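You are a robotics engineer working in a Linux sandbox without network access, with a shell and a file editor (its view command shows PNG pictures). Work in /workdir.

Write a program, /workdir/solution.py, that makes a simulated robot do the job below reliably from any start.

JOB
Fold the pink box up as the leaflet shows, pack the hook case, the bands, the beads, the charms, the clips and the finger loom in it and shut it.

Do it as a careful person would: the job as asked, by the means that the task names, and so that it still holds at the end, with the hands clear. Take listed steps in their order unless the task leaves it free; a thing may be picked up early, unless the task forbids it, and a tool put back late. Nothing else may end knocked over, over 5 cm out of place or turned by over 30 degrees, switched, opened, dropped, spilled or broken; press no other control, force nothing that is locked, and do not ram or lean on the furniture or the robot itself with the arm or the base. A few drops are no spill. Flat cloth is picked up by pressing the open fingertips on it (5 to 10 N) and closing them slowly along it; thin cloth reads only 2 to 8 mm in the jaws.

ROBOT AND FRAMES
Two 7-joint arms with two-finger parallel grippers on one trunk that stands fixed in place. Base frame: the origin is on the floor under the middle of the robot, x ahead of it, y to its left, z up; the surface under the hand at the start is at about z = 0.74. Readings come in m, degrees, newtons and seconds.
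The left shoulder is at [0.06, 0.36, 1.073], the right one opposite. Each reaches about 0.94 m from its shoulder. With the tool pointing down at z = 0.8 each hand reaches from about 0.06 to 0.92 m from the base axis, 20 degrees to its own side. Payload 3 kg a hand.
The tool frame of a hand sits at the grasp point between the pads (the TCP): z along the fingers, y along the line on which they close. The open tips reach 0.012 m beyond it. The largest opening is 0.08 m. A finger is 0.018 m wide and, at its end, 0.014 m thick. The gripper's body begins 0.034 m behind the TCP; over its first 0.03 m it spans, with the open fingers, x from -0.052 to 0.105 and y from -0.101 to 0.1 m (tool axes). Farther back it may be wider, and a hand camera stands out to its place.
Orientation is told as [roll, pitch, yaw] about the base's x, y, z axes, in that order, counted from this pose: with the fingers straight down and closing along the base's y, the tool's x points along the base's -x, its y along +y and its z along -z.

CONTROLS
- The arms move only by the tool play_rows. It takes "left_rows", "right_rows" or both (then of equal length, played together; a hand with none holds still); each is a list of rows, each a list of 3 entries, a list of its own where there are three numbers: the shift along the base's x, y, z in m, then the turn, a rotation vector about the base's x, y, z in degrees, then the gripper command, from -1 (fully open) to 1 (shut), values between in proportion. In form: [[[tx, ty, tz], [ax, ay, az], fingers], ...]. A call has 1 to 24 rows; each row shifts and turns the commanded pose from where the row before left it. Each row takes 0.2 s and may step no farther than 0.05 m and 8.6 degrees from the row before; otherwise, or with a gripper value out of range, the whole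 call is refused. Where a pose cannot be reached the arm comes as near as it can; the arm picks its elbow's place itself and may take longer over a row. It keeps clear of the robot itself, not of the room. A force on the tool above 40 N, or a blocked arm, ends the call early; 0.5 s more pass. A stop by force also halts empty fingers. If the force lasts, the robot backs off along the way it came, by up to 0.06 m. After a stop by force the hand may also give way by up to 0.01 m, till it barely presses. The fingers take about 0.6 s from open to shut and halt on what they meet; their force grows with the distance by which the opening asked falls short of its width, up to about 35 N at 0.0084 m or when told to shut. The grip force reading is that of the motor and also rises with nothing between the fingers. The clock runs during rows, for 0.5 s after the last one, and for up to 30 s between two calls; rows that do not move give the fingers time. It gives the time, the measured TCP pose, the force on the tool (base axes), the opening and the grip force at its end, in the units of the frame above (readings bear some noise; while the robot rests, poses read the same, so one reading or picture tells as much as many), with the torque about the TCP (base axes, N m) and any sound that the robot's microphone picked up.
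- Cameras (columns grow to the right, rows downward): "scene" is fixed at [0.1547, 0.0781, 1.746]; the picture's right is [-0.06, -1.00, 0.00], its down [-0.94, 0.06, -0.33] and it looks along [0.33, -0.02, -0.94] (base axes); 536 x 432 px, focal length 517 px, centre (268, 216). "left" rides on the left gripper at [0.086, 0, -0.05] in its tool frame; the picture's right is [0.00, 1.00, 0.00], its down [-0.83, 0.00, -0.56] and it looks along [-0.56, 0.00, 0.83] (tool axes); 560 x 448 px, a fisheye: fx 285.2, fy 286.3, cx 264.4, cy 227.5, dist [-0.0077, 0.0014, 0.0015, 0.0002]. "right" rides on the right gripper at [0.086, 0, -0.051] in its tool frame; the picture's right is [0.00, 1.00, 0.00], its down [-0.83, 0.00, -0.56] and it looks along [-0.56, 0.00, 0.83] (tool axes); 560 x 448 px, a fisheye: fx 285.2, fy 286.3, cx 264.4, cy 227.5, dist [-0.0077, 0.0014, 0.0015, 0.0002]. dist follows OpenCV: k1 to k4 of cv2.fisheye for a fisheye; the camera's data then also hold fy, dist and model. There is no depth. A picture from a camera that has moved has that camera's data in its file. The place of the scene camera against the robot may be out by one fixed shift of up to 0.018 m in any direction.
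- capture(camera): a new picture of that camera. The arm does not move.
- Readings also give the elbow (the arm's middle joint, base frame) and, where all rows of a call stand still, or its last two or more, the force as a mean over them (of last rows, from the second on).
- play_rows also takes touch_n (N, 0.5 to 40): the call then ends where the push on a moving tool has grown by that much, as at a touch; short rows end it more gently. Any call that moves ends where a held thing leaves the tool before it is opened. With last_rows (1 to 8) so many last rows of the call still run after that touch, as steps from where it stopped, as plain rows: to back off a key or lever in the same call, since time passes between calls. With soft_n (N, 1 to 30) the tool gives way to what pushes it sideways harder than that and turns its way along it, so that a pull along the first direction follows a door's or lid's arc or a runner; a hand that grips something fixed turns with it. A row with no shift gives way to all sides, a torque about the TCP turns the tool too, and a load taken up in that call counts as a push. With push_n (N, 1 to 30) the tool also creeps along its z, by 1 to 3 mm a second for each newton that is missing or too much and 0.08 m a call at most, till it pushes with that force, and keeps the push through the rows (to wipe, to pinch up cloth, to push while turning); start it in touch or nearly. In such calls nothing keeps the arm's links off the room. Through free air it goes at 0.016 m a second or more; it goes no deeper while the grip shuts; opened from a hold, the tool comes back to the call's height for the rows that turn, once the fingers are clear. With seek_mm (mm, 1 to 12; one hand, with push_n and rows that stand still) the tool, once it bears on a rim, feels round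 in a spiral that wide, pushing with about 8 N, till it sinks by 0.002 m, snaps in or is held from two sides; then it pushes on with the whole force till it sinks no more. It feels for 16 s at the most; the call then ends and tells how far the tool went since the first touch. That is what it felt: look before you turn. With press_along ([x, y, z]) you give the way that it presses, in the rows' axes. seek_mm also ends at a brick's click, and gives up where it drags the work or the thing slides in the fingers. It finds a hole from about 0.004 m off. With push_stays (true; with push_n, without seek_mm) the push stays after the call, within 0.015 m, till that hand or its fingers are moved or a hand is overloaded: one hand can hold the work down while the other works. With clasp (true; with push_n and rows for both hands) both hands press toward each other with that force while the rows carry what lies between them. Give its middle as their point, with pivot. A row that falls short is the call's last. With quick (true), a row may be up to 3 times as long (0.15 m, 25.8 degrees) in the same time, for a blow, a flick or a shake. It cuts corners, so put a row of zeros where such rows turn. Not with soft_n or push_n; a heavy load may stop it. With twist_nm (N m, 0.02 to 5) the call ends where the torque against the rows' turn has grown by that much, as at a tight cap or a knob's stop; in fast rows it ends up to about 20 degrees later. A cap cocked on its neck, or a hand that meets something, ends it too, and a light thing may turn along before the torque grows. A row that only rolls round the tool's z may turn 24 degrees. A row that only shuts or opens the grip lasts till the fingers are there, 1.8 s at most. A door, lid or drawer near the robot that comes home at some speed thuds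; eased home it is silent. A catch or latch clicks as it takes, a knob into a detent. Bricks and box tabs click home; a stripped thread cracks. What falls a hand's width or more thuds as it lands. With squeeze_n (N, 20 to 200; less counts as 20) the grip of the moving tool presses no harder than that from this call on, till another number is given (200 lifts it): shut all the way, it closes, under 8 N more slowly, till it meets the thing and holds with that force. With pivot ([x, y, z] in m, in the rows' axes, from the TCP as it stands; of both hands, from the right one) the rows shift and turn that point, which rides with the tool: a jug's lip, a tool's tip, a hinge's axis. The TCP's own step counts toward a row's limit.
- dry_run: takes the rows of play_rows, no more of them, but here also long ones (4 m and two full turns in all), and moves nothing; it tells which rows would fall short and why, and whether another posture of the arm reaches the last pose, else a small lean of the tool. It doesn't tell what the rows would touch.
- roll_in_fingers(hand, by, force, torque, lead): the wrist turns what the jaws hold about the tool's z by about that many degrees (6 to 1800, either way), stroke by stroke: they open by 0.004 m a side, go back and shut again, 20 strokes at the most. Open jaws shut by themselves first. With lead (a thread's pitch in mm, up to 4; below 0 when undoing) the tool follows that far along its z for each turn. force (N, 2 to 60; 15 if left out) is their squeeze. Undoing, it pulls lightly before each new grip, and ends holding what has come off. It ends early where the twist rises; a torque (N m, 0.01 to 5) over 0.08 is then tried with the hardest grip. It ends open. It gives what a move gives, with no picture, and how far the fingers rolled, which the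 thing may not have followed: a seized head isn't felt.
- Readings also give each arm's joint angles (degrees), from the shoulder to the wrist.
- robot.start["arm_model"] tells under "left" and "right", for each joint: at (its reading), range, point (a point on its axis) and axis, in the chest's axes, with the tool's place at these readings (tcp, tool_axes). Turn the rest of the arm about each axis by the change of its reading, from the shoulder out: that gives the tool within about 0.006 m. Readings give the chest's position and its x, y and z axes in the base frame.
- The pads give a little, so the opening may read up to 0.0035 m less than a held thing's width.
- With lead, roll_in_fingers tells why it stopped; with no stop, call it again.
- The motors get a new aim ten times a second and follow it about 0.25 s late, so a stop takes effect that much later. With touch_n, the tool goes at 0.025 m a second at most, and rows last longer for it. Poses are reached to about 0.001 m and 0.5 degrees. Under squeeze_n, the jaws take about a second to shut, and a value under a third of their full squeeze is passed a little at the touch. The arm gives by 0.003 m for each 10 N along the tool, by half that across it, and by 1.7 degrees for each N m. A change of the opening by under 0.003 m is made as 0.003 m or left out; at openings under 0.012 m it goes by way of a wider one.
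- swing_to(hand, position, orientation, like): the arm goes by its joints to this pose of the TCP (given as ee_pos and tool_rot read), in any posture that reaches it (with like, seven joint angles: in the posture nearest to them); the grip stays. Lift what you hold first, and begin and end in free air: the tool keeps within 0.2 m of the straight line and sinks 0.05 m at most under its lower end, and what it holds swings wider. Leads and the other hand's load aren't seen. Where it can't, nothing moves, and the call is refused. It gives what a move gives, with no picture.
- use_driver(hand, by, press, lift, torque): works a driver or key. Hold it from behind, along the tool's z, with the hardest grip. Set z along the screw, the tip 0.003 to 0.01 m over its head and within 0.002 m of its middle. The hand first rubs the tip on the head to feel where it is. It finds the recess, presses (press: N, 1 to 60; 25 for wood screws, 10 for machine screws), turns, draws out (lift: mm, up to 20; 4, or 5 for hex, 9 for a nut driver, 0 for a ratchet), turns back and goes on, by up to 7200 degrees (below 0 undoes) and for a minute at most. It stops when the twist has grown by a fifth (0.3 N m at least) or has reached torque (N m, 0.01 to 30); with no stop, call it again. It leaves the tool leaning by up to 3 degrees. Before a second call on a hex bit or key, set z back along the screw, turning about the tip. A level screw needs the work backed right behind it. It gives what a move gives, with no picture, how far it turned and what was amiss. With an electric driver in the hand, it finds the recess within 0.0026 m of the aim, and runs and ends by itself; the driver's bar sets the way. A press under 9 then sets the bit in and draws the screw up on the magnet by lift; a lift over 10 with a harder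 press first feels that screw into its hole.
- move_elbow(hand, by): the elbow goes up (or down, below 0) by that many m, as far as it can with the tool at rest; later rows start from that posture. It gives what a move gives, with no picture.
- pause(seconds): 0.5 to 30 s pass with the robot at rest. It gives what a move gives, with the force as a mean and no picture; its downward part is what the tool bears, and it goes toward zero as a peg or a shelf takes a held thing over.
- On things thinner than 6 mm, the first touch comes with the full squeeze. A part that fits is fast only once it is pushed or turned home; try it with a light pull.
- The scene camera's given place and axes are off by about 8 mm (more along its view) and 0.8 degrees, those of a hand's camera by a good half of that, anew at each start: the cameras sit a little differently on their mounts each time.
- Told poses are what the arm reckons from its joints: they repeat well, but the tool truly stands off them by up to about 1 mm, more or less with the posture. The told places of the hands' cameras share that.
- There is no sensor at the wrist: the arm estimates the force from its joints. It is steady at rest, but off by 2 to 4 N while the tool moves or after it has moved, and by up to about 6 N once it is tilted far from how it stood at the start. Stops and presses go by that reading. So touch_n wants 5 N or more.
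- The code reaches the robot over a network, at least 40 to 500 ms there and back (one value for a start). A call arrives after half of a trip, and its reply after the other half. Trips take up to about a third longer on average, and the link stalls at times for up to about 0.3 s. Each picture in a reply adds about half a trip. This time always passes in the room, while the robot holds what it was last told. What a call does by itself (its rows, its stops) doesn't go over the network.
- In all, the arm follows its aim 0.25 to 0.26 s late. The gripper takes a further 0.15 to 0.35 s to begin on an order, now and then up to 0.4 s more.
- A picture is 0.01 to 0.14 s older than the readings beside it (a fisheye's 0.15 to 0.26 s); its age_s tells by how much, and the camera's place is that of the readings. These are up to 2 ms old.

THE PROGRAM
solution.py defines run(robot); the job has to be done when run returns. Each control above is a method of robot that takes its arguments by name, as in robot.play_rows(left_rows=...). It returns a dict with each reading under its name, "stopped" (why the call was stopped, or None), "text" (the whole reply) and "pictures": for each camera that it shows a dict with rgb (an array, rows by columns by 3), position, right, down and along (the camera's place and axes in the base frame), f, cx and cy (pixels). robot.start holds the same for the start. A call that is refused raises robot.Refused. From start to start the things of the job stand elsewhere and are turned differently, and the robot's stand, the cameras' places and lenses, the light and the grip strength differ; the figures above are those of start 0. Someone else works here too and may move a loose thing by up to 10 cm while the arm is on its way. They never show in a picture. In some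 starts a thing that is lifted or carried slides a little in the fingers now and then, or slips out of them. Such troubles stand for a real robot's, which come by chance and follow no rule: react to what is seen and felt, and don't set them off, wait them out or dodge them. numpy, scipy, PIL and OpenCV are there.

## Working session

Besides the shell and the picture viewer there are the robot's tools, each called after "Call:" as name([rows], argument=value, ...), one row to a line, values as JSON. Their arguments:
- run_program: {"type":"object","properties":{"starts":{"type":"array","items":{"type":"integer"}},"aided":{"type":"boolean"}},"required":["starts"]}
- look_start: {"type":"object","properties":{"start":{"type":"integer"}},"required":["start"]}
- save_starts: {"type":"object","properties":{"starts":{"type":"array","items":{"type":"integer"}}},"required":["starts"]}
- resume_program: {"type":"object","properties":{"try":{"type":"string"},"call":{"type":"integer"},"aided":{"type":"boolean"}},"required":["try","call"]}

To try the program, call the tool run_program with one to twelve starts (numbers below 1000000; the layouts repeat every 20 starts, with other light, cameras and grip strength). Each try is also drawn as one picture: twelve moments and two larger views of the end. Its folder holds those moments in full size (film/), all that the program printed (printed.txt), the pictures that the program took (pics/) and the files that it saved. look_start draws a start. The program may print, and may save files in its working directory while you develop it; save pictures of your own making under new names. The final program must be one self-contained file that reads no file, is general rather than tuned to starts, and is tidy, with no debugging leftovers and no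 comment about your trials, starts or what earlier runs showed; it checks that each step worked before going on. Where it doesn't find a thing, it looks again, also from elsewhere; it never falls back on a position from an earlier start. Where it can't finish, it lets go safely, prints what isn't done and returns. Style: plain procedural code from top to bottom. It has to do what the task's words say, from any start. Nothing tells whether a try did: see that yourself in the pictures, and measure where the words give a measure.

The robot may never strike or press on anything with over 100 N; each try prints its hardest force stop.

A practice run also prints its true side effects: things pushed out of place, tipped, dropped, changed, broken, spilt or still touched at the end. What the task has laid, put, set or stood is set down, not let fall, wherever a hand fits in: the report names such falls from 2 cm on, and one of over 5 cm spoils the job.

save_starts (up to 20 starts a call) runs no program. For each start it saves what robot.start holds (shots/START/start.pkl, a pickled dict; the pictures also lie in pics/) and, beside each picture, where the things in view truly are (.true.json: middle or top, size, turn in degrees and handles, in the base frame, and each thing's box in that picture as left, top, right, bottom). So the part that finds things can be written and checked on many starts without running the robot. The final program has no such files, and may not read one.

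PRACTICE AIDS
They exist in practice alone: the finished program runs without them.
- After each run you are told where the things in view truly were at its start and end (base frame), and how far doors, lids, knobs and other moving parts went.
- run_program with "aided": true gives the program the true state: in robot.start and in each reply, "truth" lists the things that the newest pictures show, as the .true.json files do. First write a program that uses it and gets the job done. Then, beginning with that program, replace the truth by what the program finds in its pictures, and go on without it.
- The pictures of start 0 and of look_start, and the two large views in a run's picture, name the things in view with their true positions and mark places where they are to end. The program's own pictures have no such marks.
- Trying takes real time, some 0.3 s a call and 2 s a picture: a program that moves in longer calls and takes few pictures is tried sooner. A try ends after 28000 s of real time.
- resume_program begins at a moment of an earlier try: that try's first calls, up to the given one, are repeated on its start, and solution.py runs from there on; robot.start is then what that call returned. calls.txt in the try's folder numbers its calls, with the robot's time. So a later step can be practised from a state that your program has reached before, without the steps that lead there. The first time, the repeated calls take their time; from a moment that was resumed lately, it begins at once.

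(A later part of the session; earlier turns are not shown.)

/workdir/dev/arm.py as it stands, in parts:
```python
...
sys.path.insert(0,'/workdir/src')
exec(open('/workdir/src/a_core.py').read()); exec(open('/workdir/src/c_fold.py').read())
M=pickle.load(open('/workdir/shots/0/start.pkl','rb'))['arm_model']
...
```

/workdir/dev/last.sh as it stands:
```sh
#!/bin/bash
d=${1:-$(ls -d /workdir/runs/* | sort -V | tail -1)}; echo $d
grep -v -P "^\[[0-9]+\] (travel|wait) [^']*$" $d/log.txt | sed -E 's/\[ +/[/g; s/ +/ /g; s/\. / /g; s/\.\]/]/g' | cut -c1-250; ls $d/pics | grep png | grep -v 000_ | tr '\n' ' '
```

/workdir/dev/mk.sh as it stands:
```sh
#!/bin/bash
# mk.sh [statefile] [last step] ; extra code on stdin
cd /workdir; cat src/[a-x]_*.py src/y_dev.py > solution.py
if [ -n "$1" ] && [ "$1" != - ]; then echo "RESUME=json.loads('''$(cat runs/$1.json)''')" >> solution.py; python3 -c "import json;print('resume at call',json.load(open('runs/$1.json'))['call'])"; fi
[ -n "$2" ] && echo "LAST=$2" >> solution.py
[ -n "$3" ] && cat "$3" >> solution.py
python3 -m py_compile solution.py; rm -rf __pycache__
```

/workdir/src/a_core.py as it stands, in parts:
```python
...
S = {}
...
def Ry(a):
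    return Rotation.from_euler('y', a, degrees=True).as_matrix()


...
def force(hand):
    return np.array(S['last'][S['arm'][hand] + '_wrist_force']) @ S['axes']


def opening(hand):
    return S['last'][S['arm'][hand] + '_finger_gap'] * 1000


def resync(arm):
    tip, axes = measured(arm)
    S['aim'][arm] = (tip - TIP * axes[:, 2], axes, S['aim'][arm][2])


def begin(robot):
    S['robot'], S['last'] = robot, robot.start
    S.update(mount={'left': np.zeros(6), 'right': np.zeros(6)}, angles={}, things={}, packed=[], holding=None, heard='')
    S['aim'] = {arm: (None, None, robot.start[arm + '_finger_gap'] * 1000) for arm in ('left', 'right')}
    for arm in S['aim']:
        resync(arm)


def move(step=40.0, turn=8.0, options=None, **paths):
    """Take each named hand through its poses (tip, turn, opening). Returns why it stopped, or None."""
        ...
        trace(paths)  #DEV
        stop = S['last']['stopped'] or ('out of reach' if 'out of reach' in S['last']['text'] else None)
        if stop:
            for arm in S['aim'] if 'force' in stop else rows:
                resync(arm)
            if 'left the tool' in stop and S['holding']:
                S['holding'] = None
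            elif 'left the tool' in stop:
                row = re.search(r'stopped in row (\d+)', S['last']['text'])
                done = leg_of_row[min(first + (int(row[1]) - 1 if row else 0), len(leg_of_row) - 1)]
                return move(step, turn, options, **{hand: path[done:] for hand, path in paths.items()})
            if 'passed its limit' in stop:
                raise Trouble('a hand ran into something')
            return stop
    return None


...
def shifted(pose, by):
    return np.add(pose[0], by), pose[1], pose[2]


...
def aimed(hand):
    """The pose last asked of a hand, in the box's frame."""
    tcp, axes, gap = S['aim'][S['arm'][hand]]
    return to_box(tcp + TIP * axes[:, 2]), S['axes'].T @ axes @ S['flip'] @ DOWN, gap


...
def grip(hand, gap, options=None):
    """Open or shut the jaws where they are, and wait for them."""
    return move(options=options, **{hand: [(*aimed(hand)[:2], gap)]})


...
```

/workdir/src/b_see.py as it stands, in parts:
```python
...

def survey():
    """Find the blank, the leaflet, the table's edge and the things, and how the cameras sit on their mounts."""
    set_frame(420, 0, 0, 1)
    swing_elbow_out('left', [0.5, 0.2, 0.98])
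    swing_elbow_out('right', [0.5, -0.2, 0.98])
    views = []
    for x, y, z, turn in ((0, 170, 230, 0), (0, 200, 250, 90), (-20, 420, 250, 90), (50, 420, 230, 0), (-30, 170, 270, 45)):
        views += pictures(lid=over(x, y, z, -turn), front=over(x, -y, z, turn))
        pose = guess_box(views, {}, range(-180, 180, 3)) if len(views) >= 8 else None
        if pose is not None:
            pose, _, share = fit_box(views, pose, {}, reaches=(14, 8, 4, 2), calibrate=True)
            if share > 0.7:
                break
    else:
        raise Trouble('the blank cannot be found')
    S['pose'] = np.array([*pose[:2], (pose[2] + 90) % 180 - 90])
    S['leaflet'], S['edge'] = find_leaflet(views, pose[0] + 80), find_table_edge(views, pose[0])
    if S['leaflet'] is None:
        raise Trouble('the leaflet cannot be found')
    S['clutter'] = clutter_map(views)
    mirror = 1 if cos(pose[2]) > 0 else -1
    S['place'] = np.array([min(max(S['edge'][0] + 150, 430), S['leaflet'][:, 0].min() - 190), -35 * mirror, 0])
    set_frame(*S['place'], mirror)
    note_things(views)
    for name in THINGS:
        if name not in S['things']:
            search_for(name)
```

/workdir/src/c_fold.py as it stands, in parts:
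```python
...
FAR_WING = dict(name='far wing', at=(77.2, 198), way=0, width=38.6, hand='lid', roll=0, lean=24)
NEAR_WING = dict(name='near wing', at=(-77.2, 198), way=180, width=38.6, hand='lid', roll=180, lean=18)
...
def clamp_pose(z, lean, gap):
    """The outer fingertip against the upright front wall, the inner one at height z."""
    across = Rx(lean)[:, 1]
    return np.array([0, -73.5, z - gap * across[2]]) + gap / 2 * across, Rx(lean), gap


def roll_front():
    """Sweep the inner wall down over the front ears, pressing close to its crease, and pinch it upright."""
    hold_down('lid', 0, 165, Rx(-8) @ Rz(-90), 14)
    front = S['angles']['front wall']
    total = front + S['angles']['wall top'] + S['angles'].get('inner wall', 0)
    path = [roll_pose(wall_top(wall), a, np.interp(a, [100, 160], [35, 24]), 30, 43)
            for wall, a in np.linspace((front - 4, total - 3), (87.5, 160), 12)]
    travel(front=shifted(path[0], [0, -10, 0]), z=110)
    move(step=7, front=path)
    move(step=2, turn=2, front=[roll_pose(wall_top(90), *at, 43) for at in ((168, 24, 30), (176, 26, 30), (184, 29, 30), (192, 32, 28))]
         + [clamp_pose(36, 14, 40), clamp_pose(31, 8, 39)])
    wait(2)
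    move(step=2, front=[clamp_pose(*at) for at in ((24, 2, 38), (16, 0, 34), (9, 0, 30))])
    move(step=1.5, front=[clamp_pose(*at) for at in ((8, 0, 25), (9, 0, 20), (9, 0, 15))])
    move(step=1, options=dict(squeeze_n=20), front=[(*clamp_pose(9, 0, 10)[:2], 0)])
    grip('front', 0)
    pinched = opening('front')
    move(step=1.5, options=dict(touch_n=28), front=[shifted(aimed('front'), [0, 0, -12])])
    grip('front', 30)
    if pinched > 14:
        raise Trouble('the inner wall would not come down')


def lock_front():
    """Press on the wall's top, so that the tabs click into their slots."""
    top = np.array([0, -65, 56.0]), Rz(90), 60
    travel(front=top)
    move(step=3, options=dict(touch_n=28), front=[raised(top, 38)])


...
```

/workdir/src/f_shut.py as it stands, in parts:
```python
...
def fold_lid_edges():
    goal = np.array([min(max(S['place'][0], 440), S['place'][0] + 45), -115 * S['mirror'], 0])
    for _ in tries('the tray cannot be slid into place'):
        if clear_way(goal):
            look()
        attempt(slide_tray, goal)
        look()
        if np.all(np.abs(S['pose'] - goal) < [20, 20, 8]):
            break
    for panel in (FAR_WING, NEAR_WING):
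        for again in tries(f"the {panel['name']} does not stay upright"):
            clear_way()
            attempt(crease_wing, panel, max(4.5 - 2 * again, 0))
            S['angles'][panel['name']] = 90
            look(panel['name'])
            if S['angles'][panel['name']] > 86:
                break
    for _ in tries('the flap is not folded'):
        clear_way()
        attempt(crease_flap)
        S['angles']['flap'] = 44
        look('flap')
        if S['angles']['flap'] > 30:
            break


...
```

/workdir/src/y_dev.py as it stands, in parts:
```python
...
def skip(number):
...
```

```bash
cd /workdir; f(){ sed -E 's/\[ +/[/g; s/ +/ /g; s/\(the readings are from after the stop\)//; s/; the commanded pose[^]]*//; s/stopped in row//; s/fafrea/E/; s/nefrea/E/' | cut -c1-200; }; grep -E "^\[(22[6-9]|2[3-6][0-9]|27[0-3])\]" runs/072_start204/log.txt | grep -v -E "travel|cap|hold_down" | f; grep -E "^\[(18[89]|19[0-9]|20[0-5])\]" runs/072_start207/log.txt | grep -v -E "travel|cap|hold_down" | f
```

```text
[226] lock_front<attempt f[-0.7 -61.7 50.7] F[1 1 4] g60 [" 6 (right hand): the force on the tool changed by as much as was asked] E=88 E=88 frwa=56 wato=54 inwa=68 |[-2 -15 1] 4 0
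[229] SEEN [568.6 -51.8 2.7] 0.93 err [-0.4 1.2] -0.3 inwa=92/57 wato=18/54 frwa=51/52
[236] roll_front<attempt f[0.8 -72.5 46.5] F[1 -4 -2] g43 E=86 frwa=63 wato=57 inwa=54 |[0 -1 2] 0 1
[237] roll_front<attempt f[1.2 -58.1 26.6] F[1 -6 1] g45 E=88 E=88 frwa=78 wato=32 |[1 -1 2] 0 0
[238] wait<roll_front E=88 E=88 frwa=78 wato=32 |[1 -1 2] 0 0
[239] roll_front<attempt f[1.5 -59.9 8.5] F[4 2 2] g32 E=89 E=89 frwa=86 wato=36 inwa=109 |[1 -1 2] 0 0
[240] roll_front<attempt f[0.6 -63.2 8.3] F[3 10 0] g31 E=89 E=89 frwa=87 wato=36 inwa=111 bawa=-7 li=5 |[0 -3 4] 0 2
[241] roll_front<attempt f[0.2 -65.1 8.3] F[2 14 -1] g31 E=89 E=89 frwa=87 wato=36 inwa=111 bawa=-7 li=6 |[0 -5 4] 0 2
[242] grip<roll_front f[0.2 -65.3 8.2] F[2 13 -1] g31 E=89 E=89 frwa=87 wato=36 inwa=112 bawa=-7 li=6 |[0 -5 4] 0 2
[243] roll_front<attempt f[1.2 -66.1 7.7] F[1 -1 2] g31 [" 8 (right hand): the force on the tool changed by as much as was asked] E=89 E=89 frwa=87 wato=38 inwa=110 bawa=-5 |[1 -6 4] 0 2
[244] grip<roll_front f[1.1 -65.4 7.8] F[2 0 2] g32 E=89 E=89 frwa=86 wato=42 inwa=104 |[0 -6 2] 0 1
[245] attempt<fold_front l[0.2 160.7 18.8] F[-2 -1 1] g69 f[1.1 -66.2 22. ] F[2 0 -2] g32 MOVED pink box [0. 0. 16.] E=89 E=89 frwa=86 wato=43 inwa=104 |[0 -6 18] 0 2
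[248] lock_front<attempt f[0.2 -62.7 50.8] F[1 0 4] g60 [" 6 (right hand): the force on the tool changed by as much as was asked] E=88 E=88 wato=49 inwa=74 |[-1 -1 1] 1 0
[251] SEEN [567.7 -53.1 4.2] 0.87 err [-0.3 0.9] 0.2 inwa=95/66 wato=18/49 frwa=51/52
[258] roll_front<attempt f[-0. -72. 46.5] F[1 -5 -1] g43 E=86 frwa=63 wato=55 inwa=57 |[0 -1 2] -0 1
[259] roll_front<attempt f[0.1 -56.3 27.1] F[1 -5 -1] g39 E=89 E=89 frwa=86 wato=62 inwa=69 |[0 -1 2] -0 0
[260] wait<roll_front E=89 E=89 frwa=86 wato=62 inwa=69 |[0 -1 2] -0 0
[261] roll_front<attempt f[-0.5 -60.2 8.2] F[1 -2 2] g30 E=89 E=89 frwa=88 wato=72 inwa=82 |[0 -1 1] -0 0
[262] roll_front<attempt f[-0.2 -68.8 7.2] F[2 -1 -1] g15 [' 6 (right hand): the held thing left the tool] E=90 E=90 frwa=90 wato=70 inwa=109 |[1 -1 2] -0 0
[263] roll_front<attempt f[0.2 -66.6 8.7] F[1 0 0] g15 E=90 E=90 frwa=90 wato=70 inwa=108 |[1 -1 2] -0 0
[264] roll_front<attempt f[-0.4 -67.5 8.6] F[1 2 0] g9 E=90 E=90 frwa=90 wato=72 inwa=108 |[1 1 2] -0 0
[265] grip<roll_front f[-0.4 -67.6 8.6] F[1 2 0] g9 E=90 E=90 frwa=90 wato=72 inwa=108 |[1 1 2] -0 0
[266] roll_front<attempt f[0.8 -67.9 5.3] F[-3 0 20] g9 ['heard: click, click'] E=90 E=90 frwa=90 wato=80 inwa=100 |[1 1 2] -0 0
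[267] grip<roll_front f[0.7 -68.4 5.2] F[1 0 -1] g30 E=90 E=90 frwa=90 wato=80 |[1 0 2] -0 0
[270] lock_front<attempt f[0.3 -64.6 50.4] F[1 -1 4] g60 [" 6 (right hand): the force on the tool changed by as much as was asked] E=90 E=90 frwa=89 wato=89 inwa=90 |[1 0 1] -0 0
[272] swing_elbow_out<keep_elbows_out |[1 0 2] -0 0
[188] SEEN [431.7 -45.4 -1. ] 0.87 err [-1.3 0.6] -0.0 inwa=47/64 wato=53/40 frwa=48/49
[195] roll_front<attempt f[-0.6 -71.8 46.4] F[2 0 1] g45 frwa=63 wato=41 inwa=66 |[1 -1 2] 0 0
[196] roll_front<attempt f[-0.8 -54.9 27.1] F[-2 -2 1] g39 E=90 E=90 frwa=89 inwa=79 |[1 -1 1] 0 0
[197] wait<roll_front E=89 E=89 frwa=88 inwa=79 |[1 -1 2] 0 0
[198] roll_front<attempt f[-0.4 -58.9 7.7] F[1 2 0] g30 E=89 E=89 frwa=88 inwa=97 |[1 0 1] 0 0
[199] roll_front<attempt f[-0.6 -66. 7.4] F[1 2 -1] g15 E=90 E=90 frwa=90 wato=59 inwa=113 |[1 -1 2] 0 0
[200] roll_front<attempt f[-0.5 -68.5 7.2] F[2 0 1] g9 E=90 E=90 frwa=90 wato=62 inwa=118 |[1 -1 2] 0 0
[201] grip<roll_front f[-0.5 -68.5 7.2] F[2 0 1] g9 E=90 E=90 frwa=90 wato=62 inwa=118 |[1 -1 2] 0 0
[202] roll_front<attempt f[-0.5 -68.8 6.4] F[0 -1 1] g9 [" 8 (right hand): the force on the tool changed by as much as was asked] E=90 E=90 frwa=90 wato=63 inwa=117 |[1 -1 2] 0 0
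[203] grip<roll_front f[-0.4 -68.5 6.8] F[0 0 2] g30 E=89 E=89 frwa=88 wato=58 inwa=101 |[1 -5 2] 0 0
```

```bash
cd /workdir; python3 - <<'E'
import re
p='src/c_fold.py'; s=open(p).read()
a=s.index("    move(step=2, front=[clamp_pose(*at) for at in ((24, 2, 38)"); b=s.index("def lock_front")
s=s[:a]+'''    move(step=2, front=[clamp_pose(*at) for at in ((24, 2, 38), (16, 0, 34), (10, 0, 30))])
    for z, squeeze in (9.5, 20), (12, 30), (12, 35):
        resync(S['arm']['front'])
        move(step=1.5, front=[clamp_pose(z, 0, gap) for gap in (25, 20, 15)])
        move(step=1, options=dict(squeeze_n=squeeze), front=[(*clamp_pose(z, 0, 10)[:2], 0)])
        grip('front', 0)
        if opening('front') < 11:
            rock_home()
        grip('front', max(opening('front') + 8, 25))
        if 'click' in S['heard']:
            break


'''+s[b:]
s=s.replace('''def roll_front():''','''def rock_home():
    """Bear down on the pinched wall and rock the hand, so that the pads walk the tabs down into their slots."""
    free = force('front')[2]

    def bearing(newtons):
        return shifted(aimed('front'), [0, 0, (force('front')[2] - free - newtons) / 2.8])

    for angle in (0, 4, 6, 6, 7, 7):
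        tip, tilt, _ = bearing(24)
        move(step=2, turn=2, front=[(tip, Ry(a) @ tilt, 0) for a in (angle, -angle, 0)])
        if 'click' in S['heard']:
            break
    move(step=3, front=[bearing(0)])


def roll_front():''')
open(p,'w').write(s)
p='src/f_shut.py'; s=open(p).read()
s=s.replace("goal = np.array([min(max(S['place'][0], 440), S['place'][0] + 45), -115 * S['mirror'], 0])",
"goal = np.array([min(max(S['edge'][0] + 150, 440), S['leaflet'][:, 0].min() - 145), -115 * S['mirror'], 0])")
s=s.replace("for panel in (FAR_WING, NEAR_WING):\n        for again","for panel, height in (FAR_WING, 4.5), (NEAR_WING, 6.5):\n        for again").replace("max(4.5 - 2 * again, 0)","max(height - 2 * again, 0)")
open(p,'w').write(s)
p='src/b_see.py'; s=open(p).read()
s=s.replace('''    S['place'] = np.array([min(max(S['edge'][0] + 150, 430), S['leaflet'][:, 0].min() - 190), -35 * mirror, 0])
''','''    S['place'] = np.array([working_distance(430, 190, 115), -35 * mirror, 0])
''')
s=s.replace('''def survey():''','''def working_distance(wanted, to_leaflet, overhanging):
    """How far out to lay the card: its near edge well on the table, or else well over the table's edge."""
    x = min(max(S['edge'][0] + 150, wanted), S['leaflet'][:, 0].min() - to_leaflet)
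    return x if x > S['edge'][0] + overhanging + 30 else min(x, S['edge'][0] + overhanging)


def survey():''')
open(p,'w').write(s)
p='src/f_shut.py'; s=open(p).read()
s=s.replace("min(max(S['edge'][0] + 150, 440), S['leaflet'][:, 0].min() - 145)","working_distance(440, 145, 102)")
open(p,'w').write(s)
E
dev/mk.sh 072_start207/state4 4
```

```text
resume at call 145
```

Call:
resume_program(try="072_start207", call=145, aided=true)

```text
start 207: the program ran to its end; ended at 390 s after 49 calls; force stops 0; side effects: none; picture: runs/074_start207/film.png
truly, at the start (base frame, m): pink box middle [0.417, -0.03, 0.741], turned -7.0 degrees; hook case middle [0.51, -0.269, 0.748], turned 162.0 degrees; pink box inside top [0.418, -0.028, 0.743], turned -7.0 degrees; bands middle [0.278, 0.28, 0.75], turned 161.0 degrees; beads middle [0.457, 0.384, 0.75], turned -170.0 degrees; charms middle [0.366, 0.335, 0.75], turned -110.0 degrees; clips middle [0.28, -0.238, 0.748], turned 170.0 degrees; finger loom middle [0.356, -0.253, 0.751], turned 25.0 degrees; pink box inner wall middle [0.4, -0.177, 0.741], turned to 0.0 degrees (shut 90.0, open 0.0); pink box right front ear middle [0.511, -0.139, 0.741], turned to -0.0 degrees (shut 90.0, open 0.0); pink box wall top middle [0.403, -0.151, 0.741], turned to -0.0 degrees (shut 90.0, open 0.0); pink box front wall middle [0.407, -0.124, 0.741], turned to -0.0 degrees (shut 90.0, open 0.0); pink box lid flap middle [0.448, 0.239, 0.741], turned to 0.0 degrees (shut 90.0, open 0.0); pink box right side middle [0.522, -0.042, 0.741], turned to -0.0 degrees (shut 90.0, open 0.0); pink box right lid wing middle [0.533, 0.146, 0.741], turned to 0.0 degrees (shut 90.0, open 0.0); pink box left front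 ear middle [0.302, -0.114, 0.741], turned to -0.0 degrees (shut 90.0, open 0.0)
truly, at the end (base frame, m): pink box middle [0.432, -0.031, 0.742], turned -1.0 degrees; hook case middle [0.461, -0.339, 0.748], turned 180.0 degrees; pink box inside top [0.432, -0.03, 0.743], turned -1.0 degrees; bands middle [0.278, 0.28, 0.75], turned 161.0 degrees; beads middle [0.457, 0.384, 0.75], turned -170.0 degrees; charms middle [0.366, 0.335, 0.75], turned -110.0 degrees; clips middle [0.28, -0.238, 0.748], turned 170.0 degrees; finger loom middle [0.441, -0.42, 0.751], turned 0.0 degrees; pink box lid flap middle [0.438, 0.239, 0.742], turned to 0.2 degrees (shut 90.0, open 0.0); pink box lid middle [0.436, 0.154, 0.741], turned to 0.0 degrees (shut 90.0, open 0.0); pink box right lid wing middle [0.531, 0.155, 0.742], turned to 0.2 degrees (shut 90.0, open 0.0); pink box left lid wing middle [0.341, 0.159, 0.742], turned to 0.2 degrees (shut 90.0, open 0.0); pink box wall top middle [0.431, -0.1, 0.789], turned to 86.5 degrees (shut 90.0, open 0.0); pink box front wall middle [0.431, -0.103, 0.765], turned to 89.4 degrees (shut 90.0, open 0.0); pink box right front ear middle [0.483, -0.101, 0.765], turned to 89.6 degrees (shut 90.0, open 0.0); pink box inner wall middle [0.431, -0.096, 0.766], turned to 92.6 degrees (shut 90.0, open 0.0)
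truly, parts that move: pink box inner wall turns from 90 (shut) to 0 (open) degrees: 0 at the start, 0 to 106.4 on the way, 92.6 at the end; pink box right front ear turns from 90 (shut) to 0 (open) degrees: -0 at the start, -19.7 to 147.8 on the way, 89.6 at the end; pink box wall top turns from 90 (shut) to 0 (open) degrees: -0 at the start, -0.2 to 86.5 on the way, 86.5 at the end; pink box front wall turns from 90 (shut) to 0 (open) degrees: -0 at the start, -0 to 91.2 on the way, 89.4 at the end; pink box lid flap turns from 90 (shut) to 0 (open) degrees: 0 at the start, 0 to 0.2 on the way, 0.2 at the end; pink box right side turns from 90 (shut) to 0 (open) degrees: -0 at the start, -0 to 145.1 on the way, 84.7 at the end; pink box right lid wing turns from 90 (shut) to 0 (open) degrees: 0 at the start, 0 to 0.2 on the way, 0.2 at the end; pink box left front ear turns from 90 (shut) to 0 (open) degrees: -0 at the start, -19.5 to 146.9 on the way, 89.6 at the end
The box is folded, packed and shut.
```

```bash
cd /workdir; dev/last.sh | grep -E "roll_front|rock|lock|PRINT|END" | sed -E 's/; the commanded pose[^]]*//; s/fafrea/E/; s/nefrea/E/' | cut -c1-180
```

```text
[168] hold_down<roll_front l[-0.5 165.3 4.6] F[2 3 13] g70 |[1 0 1] 0 0
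[169] hold_down<roll_front l[-0.5 165.3 4.5] F[2 4 16] g70 |[1 0 1] 0 0
[170] travel<roll_front f[-0.7 -152.1 76.4] F[0 1 2] g43 |[1 0 1] 0 0
[171] travel<roll_front f[-0.8 -152.5 56 ] F[0 1 2] g43 |[1 0 1] 0 0
[172] roll_front<attempt f[-0 -70.2 48.5] F[1 0 5] g44 E=94 E=94 frwa=88 wato=63 inwa=8 |[1 0 1] 0 0
[173] roll_front<attempt f[-0.2 -54.3 28.9] F[0 -3 6] g38 E=94 E=94 frwa=90 wato=69 inwa=54 |[1 0 1] 0 0
[174] wait<roll_front E=94 E=94 frwa=91 wato=70 inwa=54 |[1 0 1] 0 0
[175] roll_front<attempt f[0.8 -60.8 15.2] F[2 -1 2] g31 ['stopped in row 10 (right hand): the held thing left the tool] E=90 E=90 frwa=88 wato=78 inwa=72 |[2 -1 1] 0 0
[176] roll_front<attempt f[0.8 -60.7 14.7] F[2 -2 2] g30 ['stopped in row 1 (right hand): the held thing left the tool] E=90 E=90 frwa=89 wato=77 inwa=73 |[2 -1 1] 0 0
[177] roll_front<attempt f[0.9 -58.5 11.4] F[2 -2 3] g30 E=92 E=92 frwa=90 wato=80 inwa=72 |[2 0 1] 0 0
[178] roll_front<attempt f[-1.1 -65.8 8.6] F[1 1 0] g14 ['stopped in row 7 (right hand): the held thing left the tool] E=90 E=90 frwa=90 wato=73 inwa=106 |[0 2 2] 0 0
[179] roll_front<attempt f[-0.2 -65.7 9.2] F[0 2 0] g15 E=90 E=90 frwa=90 wato=73 inwa=106 |[0 2 2] 0 0
[180] roll_front<attempt f[0.1 -68.5 9.3] F[0 1 0] g9 E=90 E=90 frwa=90 wato=74 inwa=106 |[0 1 2] 0 0
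[181] grip<roll_front f[0.3 -68.7 9.3] F[0 0 1] g9 E=90 E=90 frwa=90 wato=74 inwa=106 |[0 0 2] 0 0
[182] rock_home<roll_front f[0.4 -68.5 9.2] F[-2 -5 23] g9 E=90 E=90 frwa=90 wato=74 inwa=106 |[0 0 2] 0 0
[183] rock_home<roll_front f[0.8 -68.1 6.9] F[0 -4 18] g9 E=90 E=90 frwa=90 wato=76 inwa=105 |[0 1 2] 0 0
[184] rock_home<roll_front f[1.1 -67.6 4.7] F[2 -3 18] g9 ['heard: click, click'] E=90 E=90 frwa=90 wato=81 inwa=100 |[0 1 2] 0 0
[185] rock_home<roll_front f[0.6 -67.7 4.7] F[2 0 3] g9 E=90 E=90 frwa=90 wato=81 inwa=100 |[0 1 2] 0 0
[186] grip<roll_front f[-0.1 -68.2 4.5] F[2 -1 3] g25 E=90 E=90 frwa=90 wato=80 inwa=99 |[0 1 2] 0 0
[187] travel<lock_front f[-0.3 -65.2 75.6] F[-1 0 -1] g60 E=90 E=90 frwa=90 wato=80 inwa=99 |[0 0 2] 0 0
[188] travel<lock_front f[-0.5 -65.3 55.8] F[1 -1 0] g60 E=90 E=90 frwa=90 wato=80 inwa=99 |[0 0 2] 0 0
[189] lock_front<attempt f[0.2 -64.5 50.2] F[2 -1 4] g60 ["stopped in row 6 (right hand): the force on the tool changed by as much as was asked] E=90 E=90 frwa=89 
PRINT The box is folded, packed and shut.
END t=389 fasi=85 nesi=84 E=90 E=90 fabaea=92 nebaea=92 frwa=89 wato=86 inwa=93 bawa=-0 li=0 fawi=0 newi=0 fl=0
```

```bash
cd /workdir; cat > dev/x1.py <<'E'
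def run(robot):
    begin(robot); skip(0)
    S['aim'][S['arm']['front']]=(*S['aim'][S['arm']['front']][:2],0)
    rock_home()
    grip('front',25)
E
dev/mk.sh 072_start207/state4 4 dev/x1.py
```

```text
resume at call 145
```

Call:
resume_program(try="072_start207", call=201, aided=true)

```text
start 207: the program ran to its end; ended at 427 s after 5 calls; force stops 0; side effects: kit box lid is still touched; kit box roll is still touched; picture: runs/075_start207/film.png
truly, at the start (base frame, m): pink box middle [0.417, -0.03, 0.741], turned -7.0 degrees; hook case middle [0.51, -0.269, 0.748], turned 162.0 degrees; pink box inside top [0.418, -0.028, 0.743], turned -7.0 degrees; bands middle [0.278, 0.28, 0.75], turned 161.0 degrees; beads middle [0.457, 0.384, 0.75], turned -170.0 degrees; charms middle [0.366, 0.335, 0.75], turned -110.0 degrees; clips middle [0.28, -0.238, 0.748], turned 170.0 degrees; finger loom middle [0.356, -0.253, 0.751], turned 25.0 degrees; pink box inner wall middle [0.4, -0.177, 0.741], turned to 0.0 degrees (shut 90.0, open 0.0); pink box right front ear middle [0.511, -0.139, 0.741], turned to -0.0 degrees (shut 90.0, open 0.0); pink box wall top middle [0.403, -0.151, 0.741], turned to -0.0 degrees (shut 90.0, open 0.0); pink box front wall middle [0.407, -0.124, 0.741], turned to -0.0 degrees (shut 90.0, open 0.0); pink box lid flap middle [0.448, 0.239, 0.741], turned to 0.0 degrees (shut 90.0, open 0.0); pink box right side middle [0.522, -0.042, 0.741], turned to -0.0 degrees (shut 90.0, open 0.0); pink box right lid wing middle [0.533, 0.146, 0.741], turned to 0.0 degrees (shut 90.0, open 0.0); pink box left front ear middle [0.302, -0.114, 0.741], turned to -0.0 degrees (shut 90.0, open 0.0)
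truly, at the end (base frame, m): pink box middle [0.433, -0.046, 0.742], turned -1.0 degrees; hook case middle [0.461, -0.339, 0.748], turned 180.0 degrees; pink box inside top [0.433, -0.044, 0.743], turned -1.0 degrees; clips middle [0.28, -0.238, 0.748], turned 170.0 degrees; finger loom middle [0.441, -0.42, 0.751], turned 0.0 degrees; pink box front wall middle [0.432, -0.117, 0.765], turned to 89.5 degrees (shut 90.0, open 0.0); pink box inner wall middle [0.432, -0.11, 0.767], turned to 100.0 degrees (shut 90.0, open 0.0); pink box lid middle [0.436, 0.14, 0.741], turned to 0.2 degrees (shut 90.0, open 0.0); pink box wall top middle [0.432, -0.114, 0.789], turned to 79.0 degrees (shut 90.0, open 0.0); pink box left front ear middle [0.379, -0.113, 0.766], turned to 89.6 degrees (shut 90.0, open 0.0); pink box back wall middle [0.435, 0.05, 0.742], turned to -0.3 degrees (shut 90.0, open 0.0); pink box left lid wing middle [0.342, 0.144, 0.742], turned to 0.7 degrees (shut 90.0, open 0.0); pink box right lid wing middle [0.531, 0.141, 0.742], turned to 0.7 degrees (shut 90.0, open 0.0); pink box lid flap middle [0.438, 0.225, 0.742], turned to 1.3 degrees (shut 90.0, open 0.0); pink box left side middle [0.351, -0.044, 0.765], turned to 88.8 degrees (shut 90.0, open 0.0); pink box right side middle [0.515, -0.047, 0.765], turned to 88.8 degrees (shut 90.0, open 0.0)
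truly, parts that move: pink box inner wall turns from 90 (shut) to 0 (open) degrees: 0 at the start, 0 to 117.5 on the way, 100 at the end; pink box right front ear turns from 90 (shut) to 0 (open) degrees: -0 at the start, -0 to -0 on the way, -0 at the end; pink box wall top turns from 90 (shut) to 0 (open) degrees: -0 at the start, -0 to 80.5 on the way, 79 at the end; pink box front wall turns from 90 (shut) to 0 (open) degrees: -0 at the start, -0 to 90.4 on the way, 89.5 at the end; pink box lid flap turns from 90 (shut) to 0 (open) degrees: 0 at the start, 0 to 1.4 on the way, 1.3 at the end; pink box right side turns from 90 (shut) to 0 (open) degrees: -0 at the start, -0 to 89.9 on the way, 88.8 at the end; pink box right lid wing turns from 90 (shut) to 0 (open) degrees: 0 at the start, 0 to 0.7 on the way, 0.7 at the end; pink box left front ear turns from 90 (shut) to 0 (open) degrees: -0 at the start, -0 to 89.9 on the way, 89.6 at the end
```

```bash
cd /workdir; dev/last.sh | sed -E 's/; the commanded pose[^]]*//; s/fafrea/E/; s/nefrea/E/' | cut -c1-180; dev/mk.sh
```

```text
/workdir/runs/075_start207
[146] rock_home f[-0 -82.2 6.4] F[-1 -6 20] g9 E=90 frwa=90 wato=62 inwa=117 |[2 -14 1] 0 0
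[147] rock_home f[0.2 -82.2 5.6] F[0 -5 21] g9 E=90 frwa=90 wato=67 inwa=113 |[2 -14 2] 0 0
[148] rock_home f[0.5 -82.1 4.3] F[-3 -5 24] g9 ['heard: click, click'] E=90 frwa=90 wato=80 inwa=100 |[2 -14 2] 0 0
[149] rock_home f[0.5 -82.1 4.4] F[-1 0 0] g9 E=90 frwa=90 wato=80 inwa=100 |[2 -14 2] 0 0
[150] grip f[0.4 -82.1 4.5] F[-2 0 0] g25 E=90 frwa=90 wato=79 inwa=100 |[2 -14 2] 0 0ls: cannot access '/workdir/runs/075_start207/pics': No such file or directory
```

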